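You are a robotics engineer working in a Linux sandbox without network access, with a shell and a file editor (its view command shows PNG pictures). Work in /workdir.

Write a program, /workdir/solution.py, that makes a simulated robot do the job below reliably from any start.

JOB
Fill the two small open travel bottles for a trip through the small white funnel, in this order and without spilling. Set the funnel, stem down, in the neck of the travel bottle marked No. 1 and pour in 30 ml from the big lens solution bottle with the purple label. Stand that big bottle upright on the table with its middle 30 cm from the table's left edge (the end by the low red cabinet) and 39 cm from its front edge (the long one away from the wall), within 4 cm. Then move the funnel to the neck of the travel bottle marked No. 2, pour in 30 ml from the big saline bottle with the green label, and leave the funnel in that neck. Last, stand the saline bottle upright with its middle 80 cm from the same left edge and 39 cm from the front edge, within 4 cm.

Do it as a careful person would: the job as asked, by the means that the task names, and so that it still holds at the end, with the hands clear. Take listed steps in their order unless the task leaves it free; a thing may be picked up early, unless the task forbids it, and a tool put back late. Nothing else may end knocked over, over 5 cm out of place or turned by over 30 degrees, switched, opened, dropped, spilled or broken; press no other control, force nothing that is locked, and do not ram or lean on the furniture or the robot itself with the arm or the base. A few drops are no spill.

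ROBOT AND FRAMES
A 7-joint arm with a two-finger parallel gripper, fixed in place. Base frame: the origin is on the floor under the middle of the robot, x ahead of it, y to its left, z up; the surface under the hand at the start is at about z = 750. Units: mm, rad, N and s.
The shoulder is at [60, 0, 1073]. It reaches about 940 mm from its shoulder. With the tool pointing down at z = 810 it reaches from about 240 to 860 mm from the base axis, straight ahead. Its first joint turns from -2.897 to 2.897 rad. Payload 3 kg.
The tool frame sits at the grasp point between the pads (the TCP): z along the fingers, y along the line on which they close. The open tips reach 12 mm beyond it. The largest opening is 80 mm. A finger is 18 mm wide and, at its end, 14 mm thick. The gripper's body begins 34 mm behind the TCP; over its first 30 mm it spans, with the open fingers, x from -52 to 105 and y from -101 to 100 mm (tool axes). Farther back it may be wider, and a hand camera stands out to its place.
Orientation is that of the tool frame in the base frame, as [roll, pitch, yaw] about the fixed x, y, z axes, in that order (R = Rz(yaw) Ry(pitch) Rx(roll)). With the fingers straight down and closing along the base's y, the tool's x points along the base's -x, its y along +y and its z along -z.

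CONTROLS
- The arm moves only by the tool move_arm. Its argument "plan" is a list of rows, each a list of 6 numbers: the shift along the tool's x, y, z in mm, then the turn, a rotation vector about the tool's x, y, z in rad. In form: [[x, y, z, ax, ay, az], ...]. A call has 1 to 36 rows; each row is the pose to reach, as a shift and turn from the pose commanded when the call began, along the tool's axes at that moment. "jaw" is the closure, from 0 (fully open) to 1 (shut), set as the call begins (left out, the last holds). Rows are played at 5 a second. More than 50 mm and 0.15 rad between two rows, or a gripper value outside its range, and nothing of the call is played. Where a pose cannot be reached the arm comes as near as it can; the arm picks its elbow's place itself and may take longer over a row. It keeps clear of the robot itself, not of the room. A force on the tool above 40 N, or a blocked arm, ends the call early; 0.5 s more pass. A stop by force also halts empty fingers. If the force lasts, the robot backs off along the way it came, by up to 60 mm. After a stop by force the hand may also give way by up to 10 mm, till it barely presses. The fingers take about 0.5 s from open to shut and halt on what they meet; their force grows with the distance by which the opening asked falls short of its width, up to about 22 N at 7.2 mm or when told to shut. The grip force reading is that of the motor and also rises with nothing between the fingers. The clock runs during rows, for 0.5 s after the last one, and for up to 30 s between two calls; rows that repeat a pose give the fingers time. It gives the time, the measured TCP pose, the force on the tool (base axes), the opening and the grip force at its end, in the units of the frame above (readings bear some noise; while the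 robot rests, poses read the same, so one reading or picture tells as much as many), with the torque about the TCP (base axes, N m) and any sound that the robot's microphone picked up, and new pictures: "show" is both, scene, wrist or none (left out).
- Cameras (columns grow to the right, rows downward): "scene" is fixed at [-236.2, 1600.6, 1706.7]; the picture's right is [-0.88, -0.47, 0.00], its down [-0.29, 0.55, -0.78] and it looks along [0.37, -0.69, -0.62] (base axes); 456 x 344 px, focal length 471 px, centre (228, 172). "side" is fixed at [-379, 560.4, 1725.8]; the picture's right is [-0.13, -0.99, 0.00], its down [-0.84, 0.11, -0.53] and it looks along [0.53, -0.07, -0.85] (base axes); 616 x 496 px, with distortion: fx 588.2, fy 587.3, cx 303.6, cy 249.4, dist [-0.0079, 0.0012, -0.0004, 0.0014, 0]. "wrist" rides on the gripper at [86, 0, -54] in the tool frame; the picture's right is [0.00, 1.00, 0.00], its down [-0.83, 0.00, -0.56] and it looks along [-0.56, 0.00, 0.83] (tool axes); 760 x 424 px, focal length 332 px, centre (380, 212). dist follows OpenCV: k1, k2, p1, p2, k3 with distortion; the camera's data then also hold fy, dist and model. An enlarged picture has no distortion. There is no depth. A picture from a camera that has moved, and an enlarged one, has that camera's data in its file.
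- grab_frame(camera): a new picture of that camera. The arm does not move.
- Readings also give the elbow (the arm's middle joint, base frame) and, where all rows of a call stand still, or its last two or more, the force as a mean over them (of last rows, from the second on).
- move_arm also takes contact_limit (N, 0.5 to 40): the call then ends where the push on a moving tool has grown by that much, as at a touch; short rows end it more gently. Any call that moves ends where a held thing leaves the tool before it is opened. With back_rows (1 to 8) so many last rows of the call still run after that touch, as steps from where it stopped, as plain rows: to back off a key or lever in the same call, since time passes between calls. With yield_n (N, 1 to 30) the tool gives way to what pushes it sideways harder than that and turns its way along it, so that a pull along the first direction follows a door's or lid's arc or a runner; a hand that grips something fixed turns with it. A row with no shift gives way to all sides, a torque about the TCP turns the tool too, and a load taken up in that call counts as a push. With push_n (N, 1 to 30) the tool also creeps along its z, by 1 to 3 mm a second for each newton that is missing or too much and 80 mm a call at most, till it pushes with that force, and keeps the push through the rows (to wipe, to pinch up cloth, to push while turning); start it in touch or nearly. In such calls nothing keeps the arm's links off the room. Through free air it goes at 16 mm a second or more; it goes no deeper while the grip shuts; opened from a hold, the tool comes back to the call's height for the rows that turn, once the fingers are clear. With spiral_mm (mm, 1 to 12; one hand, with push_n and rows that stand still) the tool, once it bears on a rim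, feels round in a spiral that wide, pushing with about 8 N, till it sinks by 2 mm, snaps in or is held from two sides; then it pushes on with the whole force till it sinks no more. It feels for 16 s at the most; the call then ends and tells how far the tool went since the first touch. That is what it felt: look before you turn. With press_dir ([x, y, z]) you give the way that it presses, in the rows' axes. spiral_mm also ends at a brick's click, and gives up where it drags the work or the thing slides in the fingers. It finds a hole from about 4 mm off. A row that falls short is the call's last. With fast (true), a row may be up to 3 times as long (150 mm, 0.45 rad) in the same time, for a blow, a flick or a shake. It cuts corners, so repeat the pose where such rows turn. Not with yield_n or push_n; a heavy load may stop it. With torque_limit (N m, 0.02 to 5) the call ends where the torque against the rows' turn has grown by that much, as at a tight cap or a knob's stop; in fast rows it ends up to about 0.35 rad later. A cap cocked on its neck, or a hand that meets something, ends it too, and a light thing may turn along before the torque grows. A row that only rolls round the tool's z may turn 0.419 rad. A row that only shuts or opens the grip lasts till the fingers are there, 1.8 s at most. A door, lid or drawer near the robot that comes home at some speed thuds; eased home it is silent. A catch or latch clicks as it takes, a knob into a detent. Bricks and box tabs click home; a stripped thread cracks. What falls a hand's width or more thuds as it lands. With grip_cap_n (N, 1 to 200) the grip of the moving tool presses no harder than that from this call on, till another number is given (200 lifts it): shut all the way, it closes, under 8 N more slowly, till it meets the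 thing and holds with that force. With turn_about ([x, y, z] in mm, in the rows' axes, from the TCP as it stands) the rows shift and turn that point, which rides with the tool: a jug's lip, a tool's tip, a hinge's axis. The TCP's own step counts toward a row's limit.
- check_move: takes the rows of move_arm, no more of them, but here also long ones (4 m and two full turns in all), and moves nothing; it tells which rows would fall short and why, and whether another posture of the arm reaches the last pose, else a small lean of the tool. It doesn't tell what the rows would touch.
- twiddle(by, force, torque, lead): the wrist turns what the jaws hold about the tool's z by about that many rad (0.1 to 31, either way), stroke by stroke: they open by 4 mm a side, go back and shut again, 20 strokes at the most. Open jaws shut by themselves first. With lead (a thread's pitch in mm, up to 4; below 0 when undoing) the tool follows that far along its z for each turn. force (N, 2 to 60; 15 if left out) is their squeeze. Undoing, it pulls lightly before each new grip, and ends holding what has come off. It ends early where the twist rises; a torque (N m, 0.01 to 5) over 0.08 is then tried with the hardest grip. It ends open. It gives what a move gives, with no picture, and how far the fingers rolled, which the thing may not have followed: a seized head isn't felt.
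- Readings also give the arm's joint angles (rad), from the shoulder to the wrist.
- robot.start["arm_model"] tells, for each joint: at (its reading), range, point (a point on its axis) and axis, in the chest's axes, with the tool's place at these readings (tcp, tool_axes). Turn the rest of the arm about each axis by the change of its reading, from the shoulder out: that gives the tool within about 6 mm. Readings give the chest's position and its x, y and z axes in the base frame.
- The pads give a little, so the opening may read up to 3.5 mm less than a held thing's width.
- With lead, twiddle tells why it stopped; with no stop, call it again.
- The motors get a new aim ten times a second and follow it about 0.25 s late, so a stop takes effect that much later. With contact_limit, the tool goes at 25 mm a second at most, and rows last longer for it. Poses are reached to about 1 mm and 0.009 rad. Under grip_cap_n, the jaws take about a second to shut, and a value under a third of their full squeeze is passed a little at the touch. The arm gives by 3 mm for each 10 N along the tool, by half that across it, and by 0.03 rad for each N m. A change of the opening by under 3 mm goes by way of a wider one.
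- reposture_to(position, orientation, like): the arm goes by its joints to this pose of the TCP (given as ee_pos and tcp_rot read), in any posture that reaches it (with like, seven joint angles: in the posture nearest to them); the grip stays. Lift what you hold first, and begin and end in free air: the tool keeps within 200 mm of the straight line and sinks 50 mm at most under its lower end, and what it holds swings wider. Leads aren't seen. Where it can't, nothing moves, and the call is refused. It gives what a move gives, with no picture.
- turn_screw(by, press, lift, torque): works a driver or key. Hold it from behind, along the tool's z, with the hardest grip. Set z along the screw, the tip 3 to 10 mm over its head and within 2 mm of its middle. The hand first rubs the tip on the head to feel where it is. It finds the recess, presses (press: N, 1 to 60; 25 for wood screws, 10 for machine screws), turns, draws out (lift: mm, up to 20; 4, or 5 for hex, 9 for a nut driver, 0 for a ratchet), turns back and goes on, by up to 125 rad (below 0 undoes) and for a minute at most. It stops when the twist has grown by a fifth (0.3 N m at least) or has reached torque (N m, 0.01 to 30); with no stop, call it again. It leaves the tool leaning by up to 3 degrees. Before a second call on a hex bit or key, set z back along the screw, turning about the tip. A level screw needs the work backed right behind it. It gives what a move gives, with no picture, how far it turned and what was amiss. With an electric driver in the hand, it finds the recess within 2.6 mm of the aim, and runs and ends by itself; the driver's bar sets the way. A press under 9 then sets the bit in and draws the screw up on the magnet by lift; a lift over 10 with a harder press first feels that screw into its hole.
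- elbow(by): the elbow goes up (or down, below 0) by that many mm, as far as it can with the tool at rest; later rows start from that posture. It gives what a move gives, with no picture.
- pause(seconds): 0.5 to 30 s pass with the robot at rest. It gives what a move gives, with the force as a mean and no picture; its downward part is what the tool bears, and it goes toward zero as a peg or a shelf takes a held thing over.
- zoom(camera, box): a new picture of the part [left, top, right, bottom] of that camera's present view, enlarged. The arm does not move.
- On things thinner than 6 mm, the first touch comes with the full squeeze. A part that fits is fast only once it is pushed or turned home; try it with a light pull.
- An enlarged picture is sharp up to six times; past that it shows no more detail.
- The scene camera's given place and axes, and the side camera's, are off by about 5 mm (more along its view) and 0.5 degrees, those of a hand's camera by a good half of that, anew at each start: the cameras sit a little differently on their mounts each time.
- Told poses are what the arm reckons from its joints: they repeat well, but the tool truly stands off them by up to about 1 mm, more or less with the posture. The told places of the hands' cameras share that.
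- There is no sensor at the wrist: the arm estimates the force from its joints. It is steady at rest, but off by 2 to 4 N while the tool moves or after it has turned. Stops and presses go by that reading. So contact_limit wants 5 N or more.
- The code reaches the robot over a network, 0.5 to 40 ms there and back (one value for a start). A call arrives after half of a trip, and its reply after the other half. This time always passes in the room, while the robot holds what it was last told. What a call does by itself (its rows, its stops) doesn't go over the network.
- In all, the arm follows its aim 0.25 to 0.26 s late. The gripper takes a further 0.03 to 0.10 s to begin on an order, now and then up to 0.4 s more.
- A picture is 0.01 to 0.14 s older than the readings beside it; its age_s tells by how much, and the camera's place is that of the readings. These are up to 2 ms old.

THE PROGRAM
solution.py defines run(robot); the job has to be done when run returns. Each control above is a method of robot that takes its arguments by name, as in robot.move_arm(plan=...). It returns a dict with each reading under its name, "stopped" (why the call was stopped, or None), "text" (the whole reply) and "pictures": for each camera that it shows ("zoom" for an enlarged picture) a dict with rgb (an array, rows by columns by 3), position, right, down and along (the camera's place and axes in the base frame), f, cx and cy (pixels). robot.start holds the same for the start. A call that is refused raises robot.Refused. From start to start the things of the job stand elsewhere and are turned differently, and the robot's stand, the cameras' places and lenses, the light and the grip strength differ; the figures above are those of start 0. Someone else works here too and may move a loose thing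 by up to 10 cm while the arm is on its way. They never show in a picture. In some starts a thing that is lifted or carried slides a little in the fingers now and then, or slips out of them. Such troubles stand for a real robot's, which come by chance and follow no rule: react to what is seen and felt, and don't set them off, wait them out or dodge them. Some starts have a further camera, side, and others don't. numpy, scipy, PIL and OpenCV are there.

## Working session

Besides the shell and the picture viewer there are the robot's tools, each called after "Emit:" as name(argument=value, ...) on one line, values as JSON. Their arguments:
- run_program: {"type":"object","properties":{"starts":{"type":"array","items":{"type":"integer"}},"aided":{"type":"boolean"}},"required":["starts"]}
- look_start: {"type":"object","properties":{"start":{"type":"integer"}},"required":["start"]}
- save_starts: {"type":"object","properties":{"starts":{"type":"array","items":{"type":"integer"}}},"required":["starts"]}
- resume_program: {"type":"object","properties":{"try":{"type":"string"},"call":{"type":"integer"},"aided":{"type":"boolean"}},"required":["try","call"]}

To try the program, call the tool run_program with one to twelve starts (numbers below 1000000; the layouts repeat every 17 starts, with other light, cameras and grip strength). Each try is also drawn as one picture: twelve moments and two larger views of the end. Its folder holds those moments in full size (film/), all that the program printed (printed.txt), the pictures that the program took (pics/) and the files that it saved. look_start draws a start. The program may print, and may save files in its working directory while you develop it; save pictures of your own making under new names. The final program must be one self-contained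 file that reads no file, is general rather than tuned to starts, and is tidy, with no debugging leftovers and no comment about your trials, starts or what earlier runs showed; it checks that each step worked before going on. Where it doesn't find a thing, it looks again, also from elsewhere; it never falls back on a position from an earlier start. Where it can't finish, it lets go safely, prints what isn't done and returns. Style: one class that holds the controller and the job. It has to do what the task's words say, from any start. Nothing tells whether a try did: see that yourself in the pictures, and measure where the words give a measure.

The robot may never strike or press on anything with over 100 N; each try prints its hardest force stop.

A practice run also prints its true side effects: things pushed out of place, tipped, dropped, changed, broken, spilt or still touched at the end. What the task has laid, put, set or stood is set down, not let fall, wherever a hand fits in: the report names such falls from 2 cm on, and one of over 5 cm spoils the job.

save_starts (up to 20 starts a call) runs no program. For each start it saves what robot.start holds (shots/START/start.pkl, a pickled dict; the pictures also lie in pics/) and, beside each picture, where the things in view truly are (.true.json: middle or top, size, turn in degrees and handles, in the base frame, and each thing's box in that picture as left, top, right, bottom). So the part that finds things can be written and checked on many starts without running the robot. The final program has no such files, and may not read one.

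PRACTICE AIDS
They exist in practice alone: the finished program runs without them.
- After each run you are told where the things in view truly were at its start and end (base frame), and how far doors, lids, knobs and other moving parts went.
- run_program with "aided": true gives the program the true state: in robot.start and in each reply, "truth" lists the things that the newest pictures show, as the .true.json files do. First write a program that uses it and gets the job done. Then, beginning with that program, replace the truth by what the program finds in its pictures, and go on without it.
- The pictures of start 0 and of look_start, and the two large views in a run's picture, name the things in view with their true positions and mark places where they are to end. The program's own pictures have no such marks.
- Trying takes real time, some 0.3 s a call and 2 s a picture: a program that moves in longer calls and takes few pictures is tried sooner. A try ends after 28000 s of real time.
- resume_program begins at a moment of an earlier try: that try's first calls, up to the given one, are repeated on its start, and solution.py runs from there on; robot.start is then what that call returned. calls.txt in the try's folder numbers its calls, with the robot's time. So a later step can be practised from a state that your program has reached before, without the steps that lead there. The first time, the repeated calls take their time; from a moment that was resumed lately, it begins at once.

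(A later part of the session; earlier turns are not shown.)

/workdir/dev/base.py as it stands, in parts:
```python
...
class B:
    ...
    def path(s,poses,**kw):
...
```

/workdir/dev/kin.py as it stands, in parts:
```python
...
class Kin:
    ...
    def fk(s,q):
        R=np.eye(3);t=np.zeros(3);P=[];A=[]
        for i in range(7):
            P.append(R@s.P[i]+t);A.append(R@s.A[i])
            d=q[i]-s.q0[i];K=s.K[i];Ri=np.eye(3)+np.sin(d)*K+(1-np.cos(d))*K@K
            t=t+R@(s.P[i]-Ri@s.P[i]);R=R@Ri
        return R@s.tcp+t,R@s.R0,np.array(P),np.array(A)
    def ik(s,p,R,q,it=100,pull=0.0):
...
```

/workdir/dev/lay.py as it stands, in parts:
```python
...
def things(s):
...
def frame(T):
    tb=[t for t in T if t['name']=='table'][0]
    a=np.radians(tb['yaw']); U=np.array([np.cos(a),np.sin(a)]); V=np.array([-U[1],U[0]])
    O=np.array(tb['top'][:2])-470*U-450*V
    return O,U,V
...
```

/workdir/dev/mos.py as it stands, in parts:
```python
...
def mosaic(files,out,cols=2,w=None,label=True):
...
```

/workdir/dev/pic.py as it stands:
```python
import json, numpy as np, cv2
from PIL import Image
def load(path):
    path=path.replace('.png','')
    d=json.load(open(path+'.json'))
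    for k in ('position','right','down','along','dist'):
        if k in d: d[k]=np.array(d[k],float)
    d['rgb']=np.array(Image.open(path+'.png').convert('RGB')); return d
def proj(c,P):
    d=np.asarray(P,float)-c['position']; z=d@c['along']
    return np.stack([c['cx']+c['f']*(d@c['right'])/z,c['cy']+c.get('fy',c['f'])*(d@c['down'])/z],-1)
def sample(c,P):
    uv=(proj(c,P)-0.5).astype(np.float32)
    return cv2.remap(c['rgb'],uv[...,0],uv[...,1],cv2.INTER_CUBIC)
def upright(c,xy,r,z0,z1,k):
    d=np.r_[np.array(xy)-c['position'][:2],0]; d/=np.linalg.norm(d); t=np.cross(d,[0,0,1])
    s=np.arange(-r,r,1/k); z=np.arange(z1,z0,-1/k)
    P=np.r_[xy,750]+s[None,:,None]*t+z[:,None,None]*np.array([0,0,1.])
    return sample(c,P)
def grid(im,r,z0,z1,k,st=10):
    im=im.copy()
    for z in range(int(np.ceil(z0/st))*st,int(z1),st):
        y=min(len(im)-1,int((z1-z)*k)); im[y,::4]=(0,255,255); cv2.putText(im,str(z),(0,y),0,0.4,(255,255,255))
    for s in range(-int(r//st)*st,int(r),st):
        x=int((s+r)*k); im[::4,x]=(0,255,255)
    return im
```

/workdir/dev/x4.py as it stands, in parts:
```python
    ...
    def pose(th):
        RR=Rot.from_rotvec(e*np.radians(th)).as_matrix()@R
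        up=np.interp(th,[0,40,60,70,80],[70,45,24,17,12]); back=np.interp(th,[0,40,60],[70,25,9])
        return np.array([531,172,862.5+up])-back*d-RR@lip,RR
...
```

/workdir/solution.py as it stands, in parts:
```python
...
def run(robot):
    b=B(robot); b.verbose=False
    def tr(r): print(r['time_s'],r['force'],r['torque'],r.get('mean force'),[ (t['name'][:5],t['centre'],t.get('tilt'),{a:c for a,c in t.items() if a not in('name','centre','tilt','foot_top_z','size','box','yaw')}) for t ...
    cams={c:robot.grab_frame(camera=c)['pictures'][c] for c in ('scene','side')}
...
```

View /tmp/t.png

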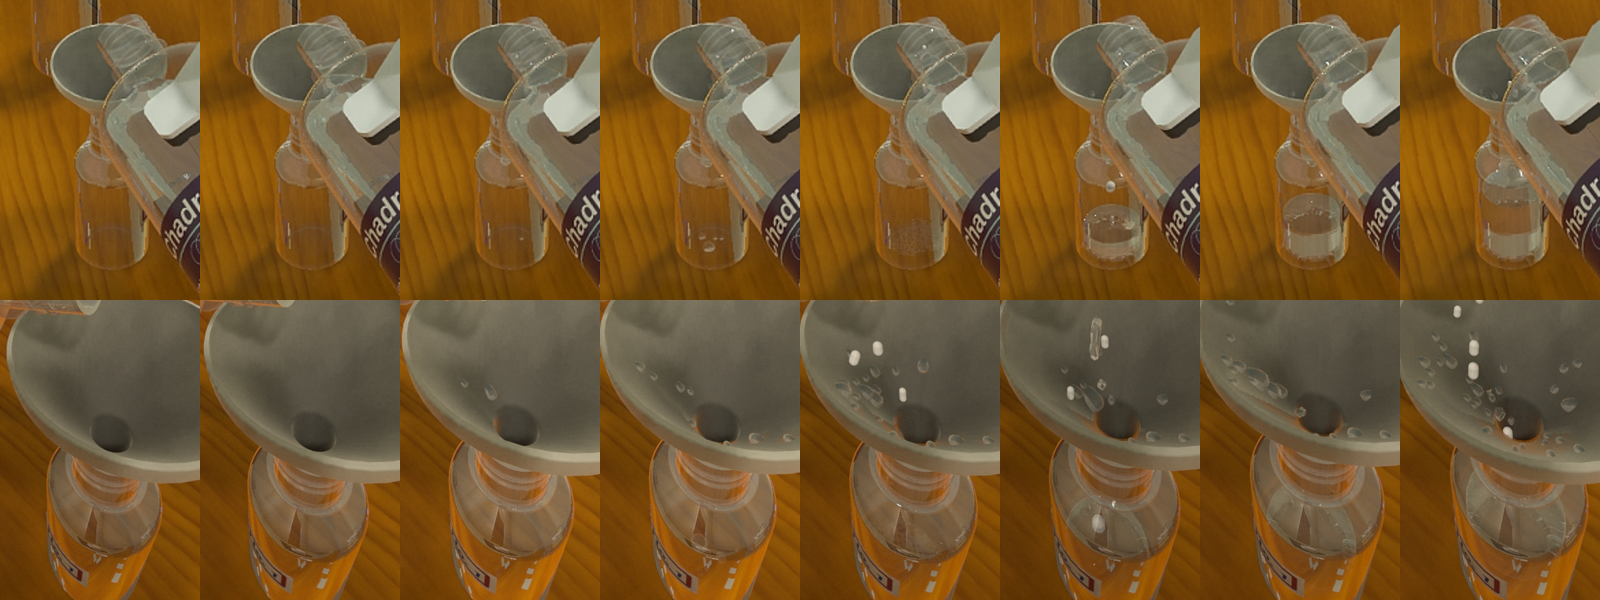

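View /tmp/t2.png

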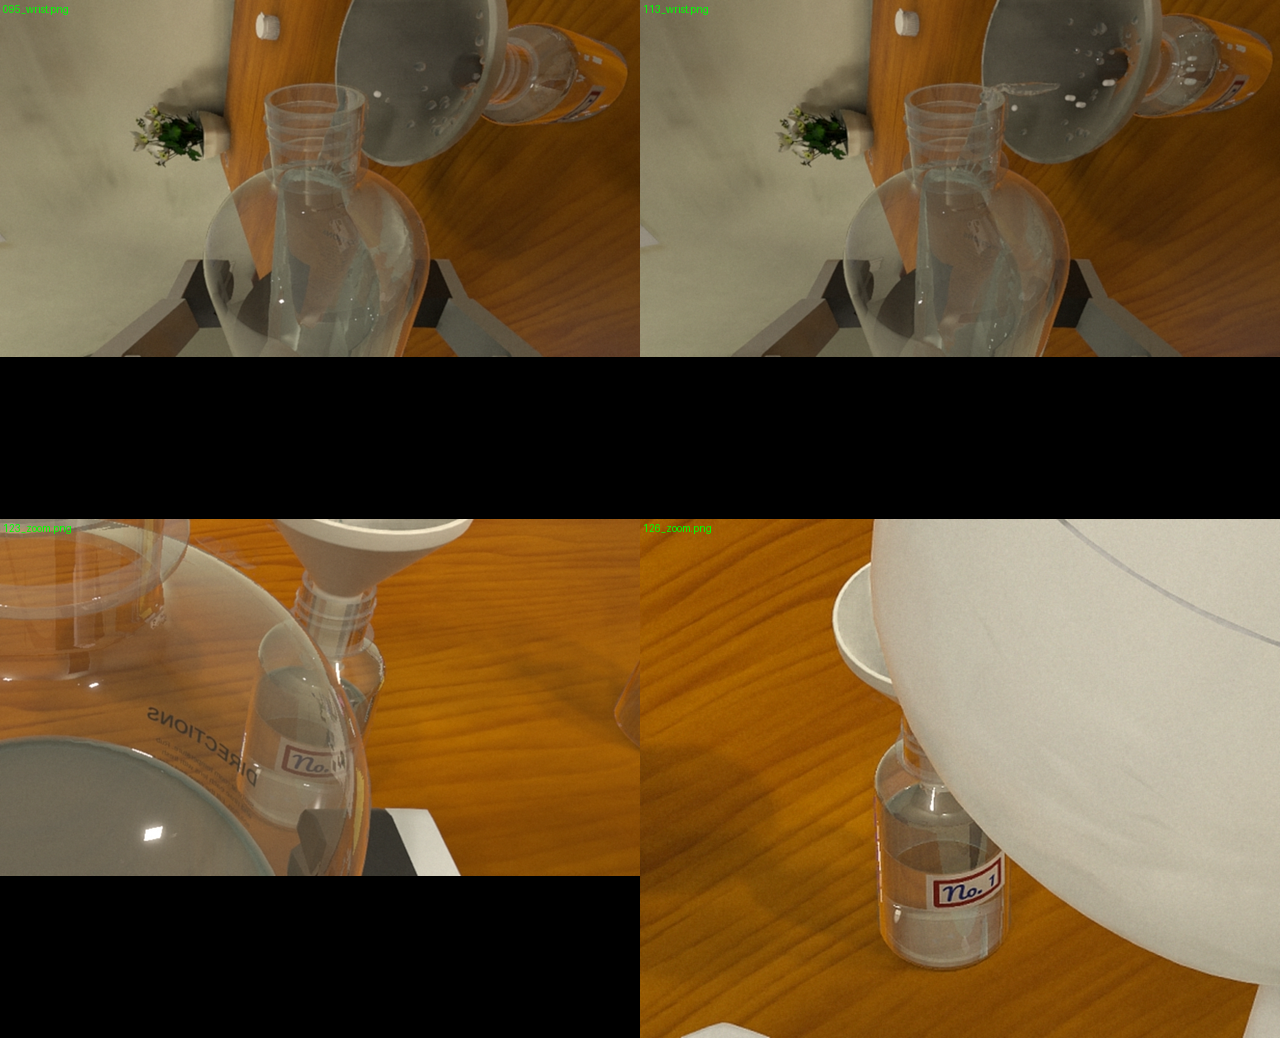

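```bash
cd /workdir; rm -f /tmp/t.png /tmp/t2.png
python3 - <<'E'
import sys,pickle; sys.path.insert(0,'dev')
from kin import *; from pic import *; import lay
np.set_printoptions(precision=3,suppress=True)
k=Kin(pickle.load(open('shots/16/start.pkl','rb')))
def sim(qa,qb,n=20):
    pa,Ra,*_=k.fk(qa); pb,Rb,*_=k.fk(qb); rv=Rot.from_matrix(Ra.T@Rb).as_rotvec(); q=np.array(qa)
    for i in range(1,n+1): q,ok=k.ik(pa+(pb-pa)*i/n,Ra@Rot.from_rotvec(rv*i/n).as_matrix(),q)
    print(q-qb)
seq=[[-0.229,-0.548,0.703,2.545,0.396,1.065,0.204],[-0.283,0.267,0.677,2.676,-0.599,0.304,0.955],[-0.379,-0.26,0.949,2.695,0.363,0.63,0.26],[-0.522,0.234,0.853,2.386,-0.309,0.623,0.574],[-0.44,0.333,0.75,2.379,-0.445,0.555,0.668],[-0.496,-0.269,0.883,2.313,0.243,1.011,0.243]]
for a,b in zip(seq,seq[1:]): sim(a,b)
seq=[[1.026,0.651,0.112,2.244,-1.859,1.571,-0.253],[0.93,0.689,0.017,2.143,-2.005,1.449,-0.281],[0.923,0.499,0.016,2.231,-1.995,1.4,-0.374],[0.895,0.482,-0.031,2.506,-2.093,1.482,-0.129],[0.623,0.239,-0.009,2.559,-2.456,0.836,0.742]]
for a,b in zip(seq,seq[1:]): sim(a,b)
sim([1.304,0.806,-0.044,1.506,-0.939,2.429,-0.684],[1.299,0.157,0.044,2.459,-1.733,1.738,-0.534])
# table top-down and bottles
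tiles=[]
for s,cam in((7,'scene'),(4,'side')):
    O,U,V=lay.frame(lay.things(s)); c=load(f'shots/{s}/pics/000_{cam}')
    u=np.arange(-100,1600,2.5);v=np.arange(850,-100,-2.5)
    P=np.r_[O,750]+u[None,:,None]*np.r_[U,0]+v[:,None,None]*np.r_[V,0]
    im=sample(c,P); im[::40,::3]=255; im[::3,::40]=255; tiles.append(im)
top=np.hstack(tiles)
row=[]
for s in range(17):
  for n in ('lens','sali'):
    best=None
    for cam in('scene','side','wrist'):
        c=load(f'shots/{s}/pics/000_{cam}'); t=[t for t in lay.things(s) if t['name'][:4]==n][0]; P=np.array(t['centre'])
        uv=proj(c,[P-[0,0,80],P+[0,0,80]]); H,W=c['rgb'].shape[:2]
        if (uv>0).all() and (uv<[W,H]).all():
            L=np.linalg.norm(uv[0]-uv[1])
            if best is None or L>best[0]: best=(L,c,P)
    im=upright(best[1],best[2][:2],40,0,160,1); im[[40,60,80,100],::6]=(0,255,255); row.append(im)
bot=np.vstack([np.hstack(row[0::2]),np.hstack(row[1::2])])
Image.fromarray(np.vstack([top[:,:1360],bot])).save('/tmp/t.png')
E
```

```text
[-0.028  0.007  0.024 -0.003 -0.024  0.006  0.017]
[ 0.004  0.001 -0.004  0.    -0.002 -0.001  0.001]
[-0.017  0.005  0.016 -0.    -0.011  0.002  0.008]
[-0.008  0.003  0.008 -0.    -0.006  0.002  0.004]
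[-0.013 -0.005  0.012  0.     0.007  0.001 -0.005]
[-0.002 -0.     0.002  0.    -0.001  0.001 -0.   ]
[ 0.  0. -0.  0.  0. -0.  0.]
[ 0.003 -0.    -0.003 -0.     0.001 -0.001  0.   ]
[ 0.012 -0.    -0.012 -0.     0.001 -0.002  0.001]
[ 0.014 -0.    -0.014 -0.     0.001 -0.002  0.   ]
```

View /tmp/t.png

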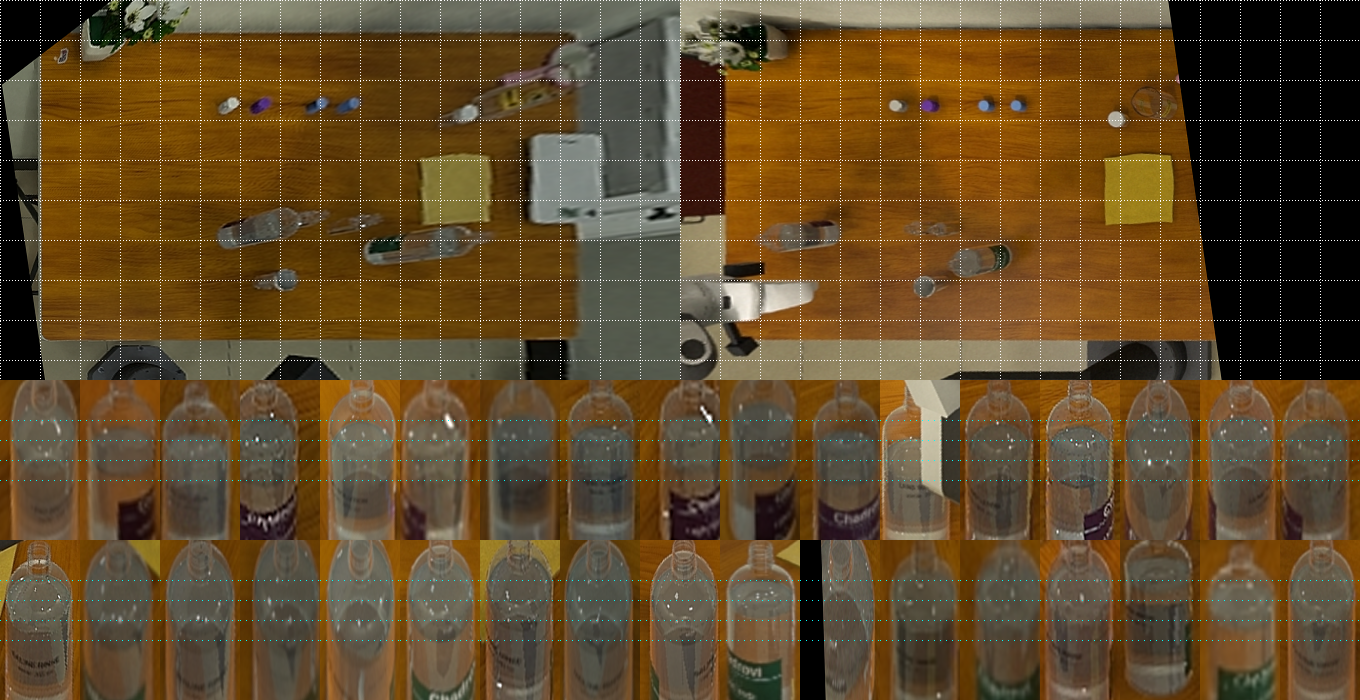

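```bash
cd /workdir; rm -f /tmp/t.png; df -h /workdir | tail -1
cat > dev/tab.py <<'E'
import numpy as np, cv2
def project(c,P):
    d=np.asarray(P,float)-c['position']; z=d@c['along']
    z=np.where(z>1,z,np.nan)
    x,y=(d@c['right'])/z,(d@c['down'])/z
    if c.get('dist') is not None:
        k1,k2,p1,p2,k3=c['dist']; r=x*x+y*y; k=1+r*(k1+r*(k2+r*k3))
        x,y=x*k+2*p1*x*y+p2*(r+2*x*x),y*k+p1*(r+2*y*y)+2*p2*x*y
    return np.stack([c['cx']+c['f']*x,c['cy']+c.get('fy',c['f'])*y],-1)
def lookup(img,uv):
    m=np.nan_to_num(uv-0.5,nan=-99).astype(np.float32); sh=m.shape[:-1]
    m=m.reshape(-1,sh[-1],2) if m.ndim>2 else m[None]
    out=cv2.remap(img,m[...,0],m[...,1],cv2.INTER_LINEAR,borderMode=cv2.BORDER_CONSTANT,borderValue=(np.nan,)*4)
    return out.reshape(sh+img.shape[2:])
def wood(c):
    im=cv2.GaussianBlur(c['rgb'].astype(np.float32),(0,0),0.7)+1
    r,g,b=im.transpose(2,0,1)
    return ((g/r>0.35)&(g/r<0.78)&(b/g<0.62)&(r>45)).astype(np.float32)
def find_table(pics):
    best=None; st=10
    g=np.arange(-2000,2000,st)*1.0
    P=np.stack(list(np.meshgrid(g,g))+[np.full((len(g),)*2,750.)],-1)
    votes=np.array([lookup(wood(c),project(c,P)) for c in pics])
    seen=np.isfinite(votes).any(0); hit=np.nan_to_num(votes).max(0)
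    M=np.where(seen,2*hit-1,0).astype(np.float32)
    for a in np.radians(np.arange(0,360,1.0)):
        U=np.array([np.cos(a),np.sin(a)]);V=np.array([-U[1],U[0]])
        o=-1500*U+0*V
        A=np.c_[U,V,(o+2000)/st]
        W=cv2.warpAffine(M,A,(300,150),flags=cv2.WARP_INVERSE_MAP|cv2.INTER_LINEAR)
        I=cv2.integral(W); w,h=134,76
        S=I[h:,w:]-I[:-h,w:]-I[h:,:-w]+I[:-h,:-w]
        j,i=np.unravel_index(S.argmax(),S.shape)
        if best is None or S[j,i]>best[0]: best=(S[j,i],o+(i-.5)*st*U+(j-.5)*st*V,U,V)
    return best[1:]
if __name__=='__main__':
    import pickle,lay,time
    for s in range(17):
        st=pickle.load(open(f'/workdir/shots/{s}/start.pkl','rb')); O,U,V=lay.frame(lay.things(s)); out=[]
        for cams in (('scene','wrist','side'),('scene','wrist')):
            t=time.time(); o,u,v=find_table([st['pictures'][c] for c in cams])
            out.append('%5.0f %5.0f %4.1f'%((o-O)@U,(o-O)@V,np.degrees(np.arctan2(u@V,u@U))))
        print(s,' | '.join(out),'%.2fs'%(time.time()-t))
E
cd dev; python3 tab.py
```

```text
/dev/vda        252G  1.5G   80G   2% /
0    -5    -0 -0.0 |    -5    -0 -0.0 0.11s
1   -15    -0 -0.0 |   -15    10 -0.0 0.10s
2    -4    10 -0.0 |    -4    10 -0.0 0.10s
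3    -1    -3  1.0 |   -15    10 -0.0 0.10s
4     0    -3  1.0 |     0    -3  1.0 0.10s
5     0    -1  1.0 |     5    10 -0.0 0.10s
6    -0    -2  1.0 |    10    -2  1.0 0.10s
7     9    -3  1.0 |     5    -0 -0.0 0.10s
8    10   -12  1.0 |    20   -12  1.0 0.10s
9   -25    -0 -0.0 |    15    -0 -0.0 0.10s
10     5    -0 -0.0 |     5    10 -0.0 0.11s
11     4   -16  2.0 |     4   -16  2.0 0.10s
12  -100    -3  1.0 |    -5    10 -0.0 0.10s
13    -5     0 -0.0 |    -5     0 -0.0 0.10s
14    16   -14  4.0 |    20     7  3.0 0.10s
15    -4     0 -0.0 |    -4     0 -0.0 0.10s
16    -0    17  1.0 |    20    17  1.0 0.10s
```

```bash
cd /workdir; cat > dev/x5.py <<'E'
def run(robot):
    b=B(robot); b.verbose=False
    log=[]; T={}
    def note(tag,r,cam):
        log.append(dict(tag=tag,cam=cam,truth=r.get('truth'),pos=list(map(float,r['pictures'][cam]['position'])),f=float(r['pictures'][cam]['f']),cx=float(r['pictures'][cam]['cx'])))
    th=robot.start['truth']
    tb=[t for t in th if t['name']=='table'][0]; a0=np.radians(tb['yaw']); U=np.array([np.cos(a0),np.sin(a0),0]); V=np.array([-U[1],U[0],0])
    O=np.array(tb['top'])-470*U-450*V
    cur=[0.,0.]
    def Rof(az,tilt):
        return Rot.from_euler('z',az).as_matrix()@Rot.from_euler('y',tilt).as_matrix()@np.diag([-1.,1,-1])
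    def view(P,az,el,dist,tag,sight=0):
        P=np.array(P,float); rad=np.arctan2(P[1],P[0]-60)
        az=rad+(az-rad+np.radians(125))%(2*np.pi)-np.radians(125)
        tilt=np.radians(el-55.8+sight); el=np.radians(el); R=Rof(az,tilt)
        p=P-dist*np.array([np.cos(az)*np.cos(el),np.sin(az)*np.cos(el),-np.sin(el)])-R@[86,0,-54]
        p[2]=max(p[2],955)
        n=int(max(2,np.linalg.norm(p-b.p)/45+1,np.hypot(az-cur[0],tilt-cur[1])/0.14+1))
        r=b.path([(b.p+(p-b.p)*s,Rof(cur[0]+(az-cur[0])*s,cur[1]+(tilt-cur[1])*s)) for s in np.arange(1,n+1)/n]+[(p,R)],show='wrist')
        cur[:]=az,tilt
        if 'wrist' not in r['pictures']: r=robot.grab_frame(camera='wrist')
        note(tag,r,'wrist'); return r
    def zoom(pic,P,half,tag,cam='wrist'):
        d=np.array(P)-pic['position']; z=d@pic['along']
        u=pic['cx']+pic['f']*(d@pic['right'])/z; v=pic['cy']+pic['f']*(d@pic['down'])/z
        r=half*pic['f']/z; H,W=pic['rgb'].shape[:2]
        try: note(tag,robot.zoom(camera=cam,box=[int(max(0,u-r)),int(max(0,v-r)),int(min(W,u+r)),int(min(H,v+r))]),'zoom')
        except robot.Refused as e: print(e)
    for (u,v,az,el,d) in [(880,270,20,60,430),(600,270,0,50,430),(560,250,90,75,450),(250,200,150,58,480),(560,270,185,50,430),(620,280,250,80,400)]:
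        r=view(O+u*U+v*V,a0+np.radians(az),el,d,'over')
    names=['small funnel','travel bottle','lens solution bottle','saline bottle']
    seen=[t for l in log for t in l['truth'] if t['name'] in names]
    obj=[]
    for t in seen[::-1]:
        if not any(o['name']==t['name'] and np.linalg.norm(np.subtract(o['centre'],t['centre']))<30 for o in obj): obj.append(t)
    tr=[o['centre'] for o in obj if o['name']=='travel bottle']
    mid=np.mean(tr,0)
    for az in (200,110,20,-25):
        r=view(mid,a0+np.radians(az),48,290,'near',8)
        for o in obj:
            if o['name']=='travel bottle' or (az==110 and 'funnel' in o['name']): zoom(r['pictures']['wrist'],o['centre'],48,o['name'])
    for o in obj:
        if o['name'] in names[2:]:
            r=view(o['centre'],a0+np.radians(90),50,300,'near',5); zoom(r['pictures']['wrist'],o['centre'],90,o['name'])
    json.dump(log,open('log.json','w'))
E
(cat dev/base.py; cat dev/x5.py) > solution.py
```

```text
(no output)
```

Emit:
run_program(starts=[0,1,4,7,9,15], aided=true)

```text
start 0: the program ran to its end; ended at 43 s after 24 calls; force stops 0; side effects: none; picture: runs/007_start0/film.png
truly, at the start (base frame, mm): small funnel middle [184.0, 467.0, 782.0], turned -45.0 degrees; travel bottle middle [277.0, 598.0, 790.0], turned 99.0 degrees; lens solution bottle middle [188.0, 655.0, 828.0], turned 118.0 degrees; table top [343.0, 739.0, 750.0], turned -45.0 degrees; travel bottle middle [328.0, 519.0, 790.0], turned 16.0 degrees; saline bottle middle [487.0, 279.0, 828.0], turned 48.0 degrees; dosing cup middle [184.0, 467.0, 771.0], turned -45.0 degrees
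truly, at the end (base frame, mm): small funnel middle [184.0, 467.0, 782.0], turned -45.0 degrees; travel bottle middle [277.0, 598.0, 790.0], turned 99.0 degrees; lens solution bottle middle [188.0, 655.0, 828.0], turned 118.0 degrees; table top [343.0, 739.0, 750.0], turned -45.0 degrees; travel bottle middle [328.0, 519.0, 790.0], turned 16.0 degrees; saline bottle middle [487.0, 279.0, 828.0], turned 48.0 degrees; dosing cup middle [184.0, 467.0, 771.0], turned -45.0 degrees
truly, parts that move: saline bottle flip lid turns from 0 (shut) to 150 (open) degrees: -0 at the start, -0 to -0 on the way, -0 at the end; lens solution bottle flip lid turns from 0 (shut) to 150 (open) degrees: -0 at the start, -0 to -0 on the way, -0 at the end

start 1: the program ran to its end; ended at 44 s after 24 calls; force stops 0; side effects: none; picture: runs/007_start1/film.png
truly, at the start (base frame, mm): small funnel middle [184.0, 467.0, 782.0], turned -45.0 degrees; travel bottle middle [281.0, 612.0, 790.0], turned -79.0 degrees; lens solution bottle middle [104.0, 765.0, 828.0], turned 132.0 degrees; table top [343.0, 739.0, 750.0], turned -45.0 degrees; travel bottle middle [418.0, 497.0, 790.0], turned 115.0 degrees; saline bottle middle [490.0, 336.0, 828.0], turned -127.0 degrees
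truly, at the end (base frame, mm): small funnel middle [184.0, 467.0, 782.0], turned -45.0 degrees; travel bottle middle [281.0, 612.0, 790.0], turned -79.0 degrees; lens solution bottle middle [104.0, 765.0, 828.0], turned 132.0 degrees; table top [343.0, 739.0, 750.0], turned -45.0 degrees; travel bottle middle [418.0, 497.0, 790.0], turned 115.0 degrees; saline bottle middle [490.0, 336.0, 828.0], turned -127.0 degrees; dosing cup middle [184.0, 467.0, 771.0], turned -45.0 degrees
truly, parts that move: saline bottle flip lid turns from 0 (shut) to 150 (open) degrees: -0 at the start, -0 to -0 on the way, -0 at the end; lens solution bottle flip lid turns from 0 (shut) to 150 (open) degrees: -0 at the start, -0 to -0 on the way, -0 at the end

start 4: the program crashed; ended at 42 s after 23 calls; force stops 0; side effects: none; picture: runs/007_start4/film.png
truly, at the start (base frame, mm): small funnel middle [410.0, 200.0, 782.0], turned -90.0 degrees; travel bottle middle [550.0, 224.0, 790.0], turned -90.0 degrees; lens solution bottle middle [533.0, 489.0, 828.0], turned 121.0 degrees; table top [715.0, 280.0, 750.0], turned -90.0 degrees; travel bottle middle [547.0, 167.0, 790.0], turned -165.0 degrees; saline bottle middle [475.0, 59.0, 828.0], turned -17.0 degrees
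truly, at the end (base frame, mm): small funnel middle [410.0, 200.0, 782.0], turned -90.0 degrees; travel bottle middle [550.0, 224.0, 790.0], turned -90.0 degrees; lens solution bottle middle [533.0, 489.0, 828.0], turned 121.0 degrees; table top [715.0, 280.0, 750.0], turned -90.0 degrees; travel bottle middle [547.0, 167.0, 790.0], turned -165.0 degrees; saline bottle middle [475.0, 59.0, 828.0], turned -17.0 degrees; dosing cup middle [410.0, 200.0, 771.0], turned -90.0 degrees
truly, parts that move: saline bottle flip lid turns from 0 (shut) to 150 (open) degrees: -0 at the start, -0 to -0 on the way, -0 at the end; lens solution bottle flip lid turns from 0 (shut) to 150 (open) degrees: -0 at the start, -0 to -0 on the way, -0 at the end
time_s: 41.7
ee_pos: [323.4, 109.0, 1006.0]
tcp_rot: [-3.134, 0.019, 2.946]
force: [0.6, 0.2, 2.0]
torque: [0.12, 0.18, -0.02]
finger_gap: 80.0
grasp_force: 0.1
joint angles: [-2.128, 0.97, 2.491, 2.92, -0.6, 1.148, 1.073]
elbow: [-16.1, -215.9, 1306.0]
joints allow a turn about the tool's z of: [1.222, -5.061]
chest position: [-0.0, -0.0, 1072.9]
chest axes: [[1.0, 0.0, 0.0], [0.0, 1.0, 0.0], [0.0, 0.0, 1.0]]
Traceback (most recent call last):
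  File "solution.py", line 87, in run
    r=view(o['centre'],a0+np.radians(90),50,300,'near',5); zoom(r['pictures']['wrist'],o['centre'],90,o['name'])
  File "solution.py", line 62, in view
    r=b.path([(b.p+(p-b.p)*s,Rof(cur[0]+(az-cur[0])*s,cur[1]+(tilt-cur[1])*s)) for s in np.arange(1,n+1)/n]+[(p,R)],show='wrist')
  File "solution.py", line 20, in path
    s.last=s.r.move_arm(plan=plan,**kw)
           ~~~~~~~~~~~~^^^^^^^^^^^^^^^^
Refused: row 1 steps farther than a row can; nothing moved

start 7: the program ran to its end; ended at 43 s after 24 calls; force stops 0; side effects: none; picture: runs/007_start7/film.png
truly, at the start (base frame, mm): small funnel middle [184.0, 467.0, 782.0], turned -45.0 degrees; travel bottle middle [336.0, 523.0, 790.0], turned -3.0 degrees; lens solution bottle middle [214.0, 602.0, 828.0], turned 114.0 degrees; table top [343.0, 739.0, 750.0], turned -45.0 degrees; travel bottle middle [413.0, 431.0, 790.0], turned 90.0 degrees; saline bottle middle [448.0, 312.0, 828.0], turned 155.0 degrees
truly, at the end (base frame, mm): small funnel middle [184.0, 467.0, 782.0], turned -45.0 degrees; travel bottle middle [336.0, 523.0, 790.0], turned -3.0 degrees; lens solution bottle middle [214.0, 602.0, 828.0], turned 114.0 degrees; table top [343.0, 739.0, 750.0], turned -45.0 degrees; travel bottle middle [413.0, 431.0, 790.0], turned 90.0 degrees; saline bottle middle [448.0, 312.0, 828.0], turned 155.0 degrees; dosing cup middle [184.0, 467.0, 771.0], turned -45.0 degrees
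truly, parts that move: saline bottle flip lid turns from 0 (shut) to 150 (open) degrees: -0 at the start, -0 to -0 on the way, -0 at the end; lens solution bottle flip lid turns from 0 (shut) to 150 (open) degrees: -0 at the start, -0 to -0 on the way, -0 at the end

start 9: the program ran to its end; ended at 44 s after 24 calls; force stops 0; side effects: none; picture: runs/007_start9/film.png
truly, at the start (base frame, mm): small funnel middle [255.0, 467.0, 782.0], turned -45.0 degrees; travel bottle middle [279.0, 694.0, 790.0], turned 33.0 degrees; lens solution bottle middle [190.0, 762.0, 828.0], turned 113.0 degrees; table top [414.0, 739.0, 750.0], turned -45.0 degrees; travel bottle middle [416.0, 566.0, 790.0], turned -142.0 degrees; saline bottle middle [491.0, 427.0, 828.0], turned -139.0 degrees; dosing cup middle [255.0, 467.0, 771.0], turned -45.0 degrees
truly, at the end (base frame, mm): small funnel middle [255.0, 467.0, 782.0], turned -45.0 degrees; travel bottle middle [279.0, 694.0, 790.0], turned 33.0 degrees; lens solution bottle middle [190.0, 762.0, 828.0], turned 113.0 degrees; table top [414.0, 739.0, 750.0], turned -45.0 degrees; travel bottle middle [416.0, 566.0, 790.0], turned -142.0 degrees; saline bottle middle [491.0, 427.0, 828.0], turned -139.0 degrees; dosing cup middle [255.0, 467.0, 771.0], turned -45.0 degrees
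truly, parts that move: saline bottle flip lid turns from 0 (shut) to 150 (open) degrees: -0 at the start, -0 to -0 on the way, -0 at the end; lens solution bottle flip lid turns from 0 (shut) to 150 (open) degrees: -0 at the start, -0 to -0 on the way, -0 at the end

start 15: the program ran to its end; ended at 46 s after 24 calls; force stops 0; side effects: none; picture: runs/007_start15/film.png
truly, at the start (base frame, mm): small funnel middle [431.0, -148.0, 782.0], turned -135.0 degrees; travel bottle middle [672.0, -139.0, 790.0], turned 150.0 degrees; lens solution bottle middle [756.0, -26.0, 828.0], turned 158.0 degrees; table top [704.0, -307.0, 750.0], turned -135.0 degrees; travel bottle middle [516.0, -312.0, 790.0], turned 69.0 degrees; saline bottle middle [387.0, -347.0, 828.0], turned -176.0 degrees
truly, at the end (base frame, mm): small funnel middle [431.0, -148.0, 782.0], turned -135.0 degrees; travel bottle middle [672.0, -139.0, 790.0], turned 150.0 degrees; lens solution bottle middle [756.0, -26.0, 828.0], turned 158.0 degrees; table top [704.0, -307.0, 750.0], turned -135.0 degrees; travel bottle middle [516.0, -312.0, 790.0], turned 69.0 degrees; saline bottle middle [387.0, -347.0, 828.0], turned -176.0 degrees; dosing cup middle [431.0, -148.0, 771.0], turned -135.0 degrees
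truly, parts that move: saline bottle flip lid turns from 0 (shut) to 150 (open) degrees: -0 at the start, -0 to -0 on the way, -0 at the end; lens solution bottle flip lid turns from 0 (shut) to 150 (open) degrees: -0 at the start, -0 to -0 on the way, -0 at the end
```

```bash
cd /workdir
cat > dev/data.py <<'E'
import json,glob,numpy as np
from pic import load
def survey(run):
    L=json.load(open(f'/workdir/runs/{run}/log.json')); F=[f for f in sorted(glob.glob(f'/workdir/runs/{run}/pics/*.png')) if '/000_' not in f]
    P=[load(f) for f in F]; out=[]
    for l in L:
        c=[p for p in P if np.allclose(p['position'],l['pos'],atol=.3) and abs(p['f']-l['f'])<.2 and abs(p['cx']-l['cx'])<.2][-1]
        c=dict(c); c.update(tag=l['tag'],truth=l['truth']); out.append(c)
    return out
E
cd dev; rm -f /tmp/t.png; python3 - <<'E'
from data import *; from mos import mosaic; import cv2
ims=[]
for s in (0,1,7,9,15):
    D=survey(f'007_start{s}'); Z=[d for d in D if d['tag']=='travel bottle']
    for d in (Z[2],Z[5]):
        im=d['rgb'][:,230:530]; f=im.astype(np.float32)+2
        ims.append((cv2.resize(im,(212,300),interpolation=cv2.INTER_AREA),cv2.resize(np.repeat(np.clip(f[...,2]/f[...,0]*300,0,255).astype(np.uint8)[...,None],3,2),(212,300),interpolation=cv2.INTER_AREA)))
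mosaic([i[0] for i in ims[::2]]+[ims[1][0],ims[5][0]]+[i[1] for i in ims[::2]]+[ims[1][1],ims[5][1]],'/tmp/t.png',7)
ims=[]
for s,k in ((0,3),(1,4),(7,1),(15,2)):
    d=survey(f'007_start{s}')[k]; f=d['rgb'].astype(np.float32)+2
    ims.append(np.repeat(np.clip(f[...,2]/f[...,0]*300,0,255).astype(np.uint8)[...,None],3,2))
mosaic(ims,'/tmp/t2.png',2,640)
E
```

```text
(no output)
```

View /tmp/t.png

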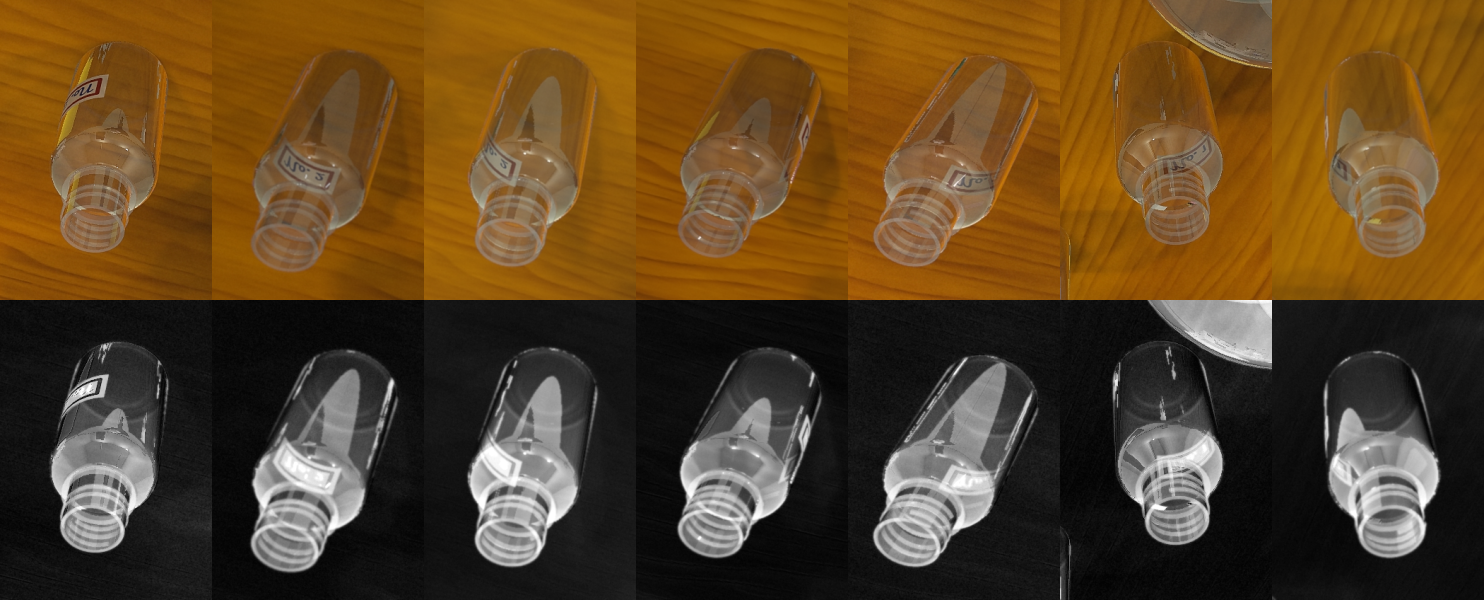

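View /tmp/t2.png

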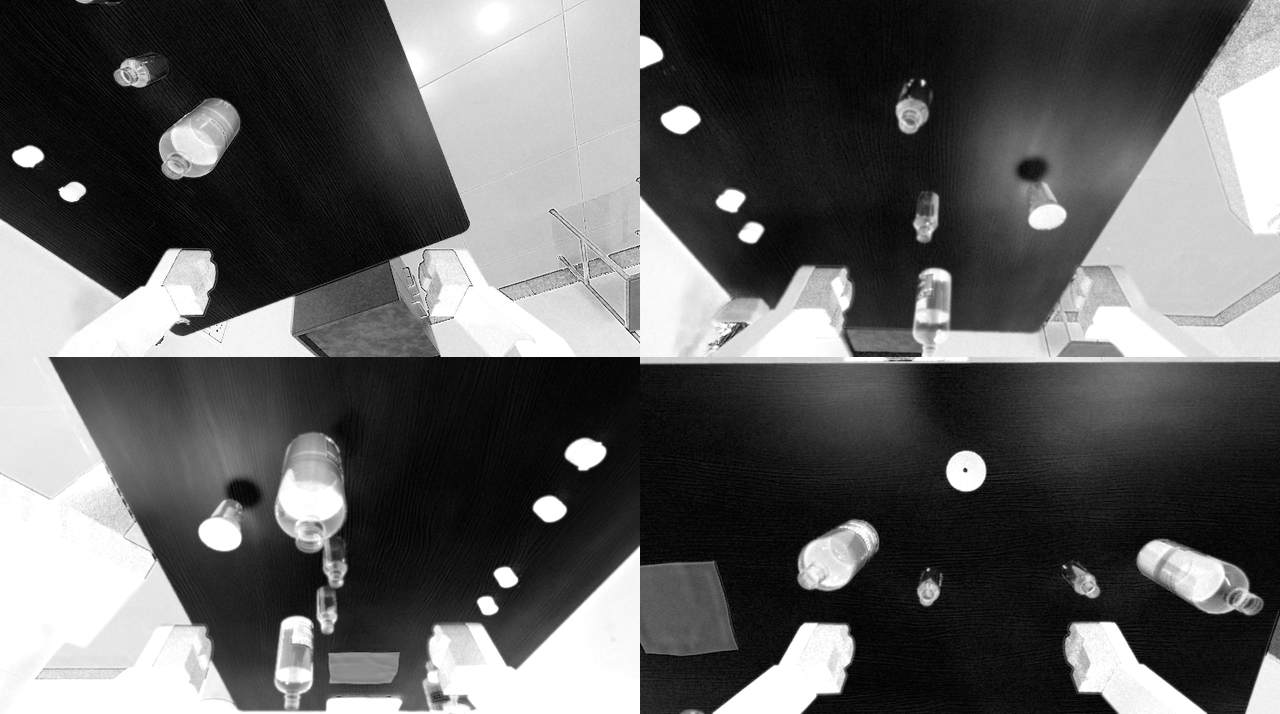

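```bash
cd /workdir/dev; rm -f /tmp/t.png /tmp/t2.png; cat > cal.py <<'E'
import numpy as np, cv2
from itertools import combinations
from scipy.spatial.transform import Rotation as Rot
from scipy.optimize import least_squares, minimize
from tab import project, lookup, wood
UP=np.array([0,0,1.])
def mounted(c,m):
    A=np.c_[c['right'],c['down'],c['along']]; B=A@Rot.from_rotvec(m[3:6]).as_matrix()
    return dict(c,position=c['position']+A@m[:3],right=B[:,0],down=B[:,1],along=B[:,2])
def cast(c,uv,z):
    d=((uv[...,:1]-c['cx'])*c['right']+(uv[...,1:]-c['cy'])*c['down'])/c['f']+c['along']
    return c['position']+d*(z-c['position'][2])/d[...,2:]
def clear(c):
    f=cv2.GaussianBlur(c['rgb'].astype(np.float32),(0,0),0.6)+2
    return np.minimum(f[...,2]/f[...,0],1)
def calibrate(views,O,U,V,verbose=False):
    x=np.zeros(7); mm=1.5; half=20; 
    G=O+np.arange(0,1340,mm)[None,:,None]*U+np.arange(0,760,mm)[:,None,None]*V
    bare=[cv2.erode(wood(c)*(clear(c)<0.33),np.ones((5,5))) for c in views]
    tone=[np.log(c['rgb'][...,:2].astype(np.float32).sum(2)+8) for c in views]
    for reach in (9,3):
        G[...,2]=O[2]+x[6]; cams=[mounted(c,x) for c in views]; flat=[]
        for c,b,t in zip(cams,bare,tone):
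            uv=project(c,G); im=np.nan_to_num(lookup(t,uv),nan=5)
            ok=(lookup(b,uv)>.99)&(np.linalg.norm(G-c['position'],axis=2)<750)
            w=ok.astype(np.float32)
            im=(cv2.GaussianBlur(im,(0,0),.9)-cv2.GaussianBlur(im*w,(0,0),5)/(cv2.GaussianBlur(w,(0,0),5)+1e-6))*w
            flat.append((im,cv2.erode(w,np.ones((2*half+1,)*2),borderValue=0)>0,uv))
        pairs=[]
        for a,b in combinations(range(len(views)),2):
            both=flat[a][1]&flat[b][1]; m=half+reach; rows=[]
            for j in range(m,both.shape[0]-m,30):
              for i in range(m,both.shape[1]-m,30):
                if not both[j,i]: continue
                S=cv2.matchTemplate(flat[b][0][j-m:j+m+1,i-m:i+m+1],flat[a][0][j-half:j+half+1,i-half:i+half+1],cv2.TM_CCOEFF_NORMED)
                l,k=np.unravel_index(S.argmax(),S.shape)
                if S[l,k]<.6 or min(l,k)==0 or max(l,k)==2*reach: continue
                n=S[l-1:l+2,k-1:k+2]; xy=(n[0,0]+n[2,2]-n[0,2]-n[2,0])/4
                H=-np.array([[n[1,0]-2*n[1,1]+n[1,2],xy],[xy,n[0,1]-2*n[1,1]+n[2,1]]])
                if np.linalg.eigvalsh(H)[0]<1e-3: continue
                d=(np.array([k,l])-reach+np.linalg.solve(H,[n[1,2]-n[1,0],n[2,1]-n[0,1]])/2)*mm
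                rows.append((flat[a][2][j,i],project(cams[b],G[j,i]+d[0]*U+d[1]*V),np.linalg.cholesky(H/np.trace(H)).T@np.array([U,V])))
            if rows: pairs.append((a,b,*map(np.array,zip(*rows))))
        def res(x):
            cs=[mounted(c,x) for c in views]; z=O[2]+x[6]
            return np.concatenate([np.einsum('nij,nj->ni',W,cast(cs[a],p,z)-cast(cs[b],q,z)).ravel() for a,b,p,q,W in pairs]+[x/[8,8,8,.02,.02,.02,8]*.3])
        f=least_squares(res,x,loss='soft_l1',f_scale=.3,x_scale=[1,1,1,.003,.003,.003,1]); x=f.x
        if verbose: print(len(f.fun)//2,'med %.2f'%np.median(np.abs(f.fun)),x[[0,1,2,6]].round(2),np.degrees(x[3:6]).round(2))
    return x
SMALL=np.array([[1,16.7],[52,16.7],[55.5,15.5],[59,12.5],[62,9],[79.5,9]])
BIG=np.array([[2,33.2],[111,33.2],[118,31.5],[123.5,27],[128.5,20],[132,12.5],[134,10.7],[157,10.7]])
FUN=np.array([[0,5.1],[25,5.8],[51,25],[56,25.3]])
def outline(c,prof,base,axis=UP,low=0,n=160):
    """points on the silhouette, their outward normals in the picture, and heights"""
    z=np.unique(np.r_[prof[:,0],np.arange(prof[0,0],prof[-1,0],1.0)]); r=np.interp(z,*prof.T)
    w=c['position']-base; w=w-axis*(w@axis); w/=np.linalg.norm(w); t=np.cross(axis,w)
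    a=np.linspace(0,2*np.pi,72,endpoint=False)
    P=base+z[:,None,None]*axis+r[:,None,None]*(np.cos(a)[:,None]*w+np.sin(a)[:,None]*t)
    return P,z
E
cat > t_cal.py <<'E'
from cal import *; from data import *; import lay,time,pickle
out={}
for s in (0,1,7,9,15):
    D=survey(f'007_start{s}'); O,U,V=lay.frame(lay.things(s)); t=time.time()
    print(s); x=calibrate([d for d in D if d['tag']=='over'],np.r_[O,750],np.r_[U,0],np.r_[V,0],True); print('%.1fs'%(time.time()-t))
    x2=calibrate([d for d in D if d['tag']=='near'],np.r_[O,750],np.r_[U,0],np.r_[V,0],True)
    out[s]=x
pickle.dump(out,open('/tmp/cal.pkl','wb'))
E
python3 t_cal.py
```

```text
0
535 med 0.18 [ 0.67  2.5  -6.29  1.38] [-0.12 -0.07  0.08]
538 med 0.15 [ 0.69  2.38 -6.05  1.28] [-0.13 -0.07  0.07]
1.1s
414 med 0.21 [ 1.06  3.65 -6.43  1.46] [ 0.04 -0.1  -0.  ]
381 med 0.18 [ 1.06  3.93 -6.88  1.97] [ 0.04 -0.1  -0.  ]
1
591 med 0.13 [ 0.19 -1.17  2.14 -0.2 ] [-0.09 -0.16  0.31]
540 med 0.14 [ 0.12 -1.18  2.18 -0.2 ] [-0.09 -0.15  0.31]
0.8s
422 med 0.27 [ -0.32 -25.22  38.22 -42.91] [-0.01 -0.08  0.15]
400 med 0.25 [ -0.12 -22.7   34.54 -38.47] [-0.01 -0.11  0.14]
7
546 med 0.12 [ 0.04 -2.39  2.51 -0.16] [-0.3  -0.14  0.28]
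533 med 0.10 [ 0.07 -2.44  2.55 -0.12] [-0.31 -0.15  0.28]
0.9s
296 med 0.10 [ 0.32 -2.9   3.87 -1.7 ] [-0.24 -0.17  0.26]
301 med 0.09 [ 0.3  -3.16  3.84 -1.96] [-0.25 -0.17  0.26]
9
552 med 0.08 [-0.15  0.79 -4.73 -1.03] [ 0.21  0.07 -0.06]
540 med 0.07 [-0.13  0.81 -4.82 -0.95] [ 0.21  0.07 -0.06]
0.9s
378 med 0.12 [ -0.03 -13.85  16.7  -27.21] [ 0.26  0.07 -0.08]
389 med 0.12 [ 2.000e-02 -1.344e+01  1.602e+01 -2.651e+01] [ 0.26  0.06 -0.09]
15
613 med 0.15 [ 0.19 -1.77 -0.95  0.13] [ 0.04 -0.    0.33]
644 med 0.14 [ 0.27 -1.79 -0.86  0.19] [ 0.04 -0.01  0.32]
0.9s
478 med 0.15 [  0.17  -9.7   10.62 -13.56] [0.03 0.02 0.21]
489 med 0.14 [  0.15 -10.51  11.8  -15.08] [0.04 0.03 0.21]
```

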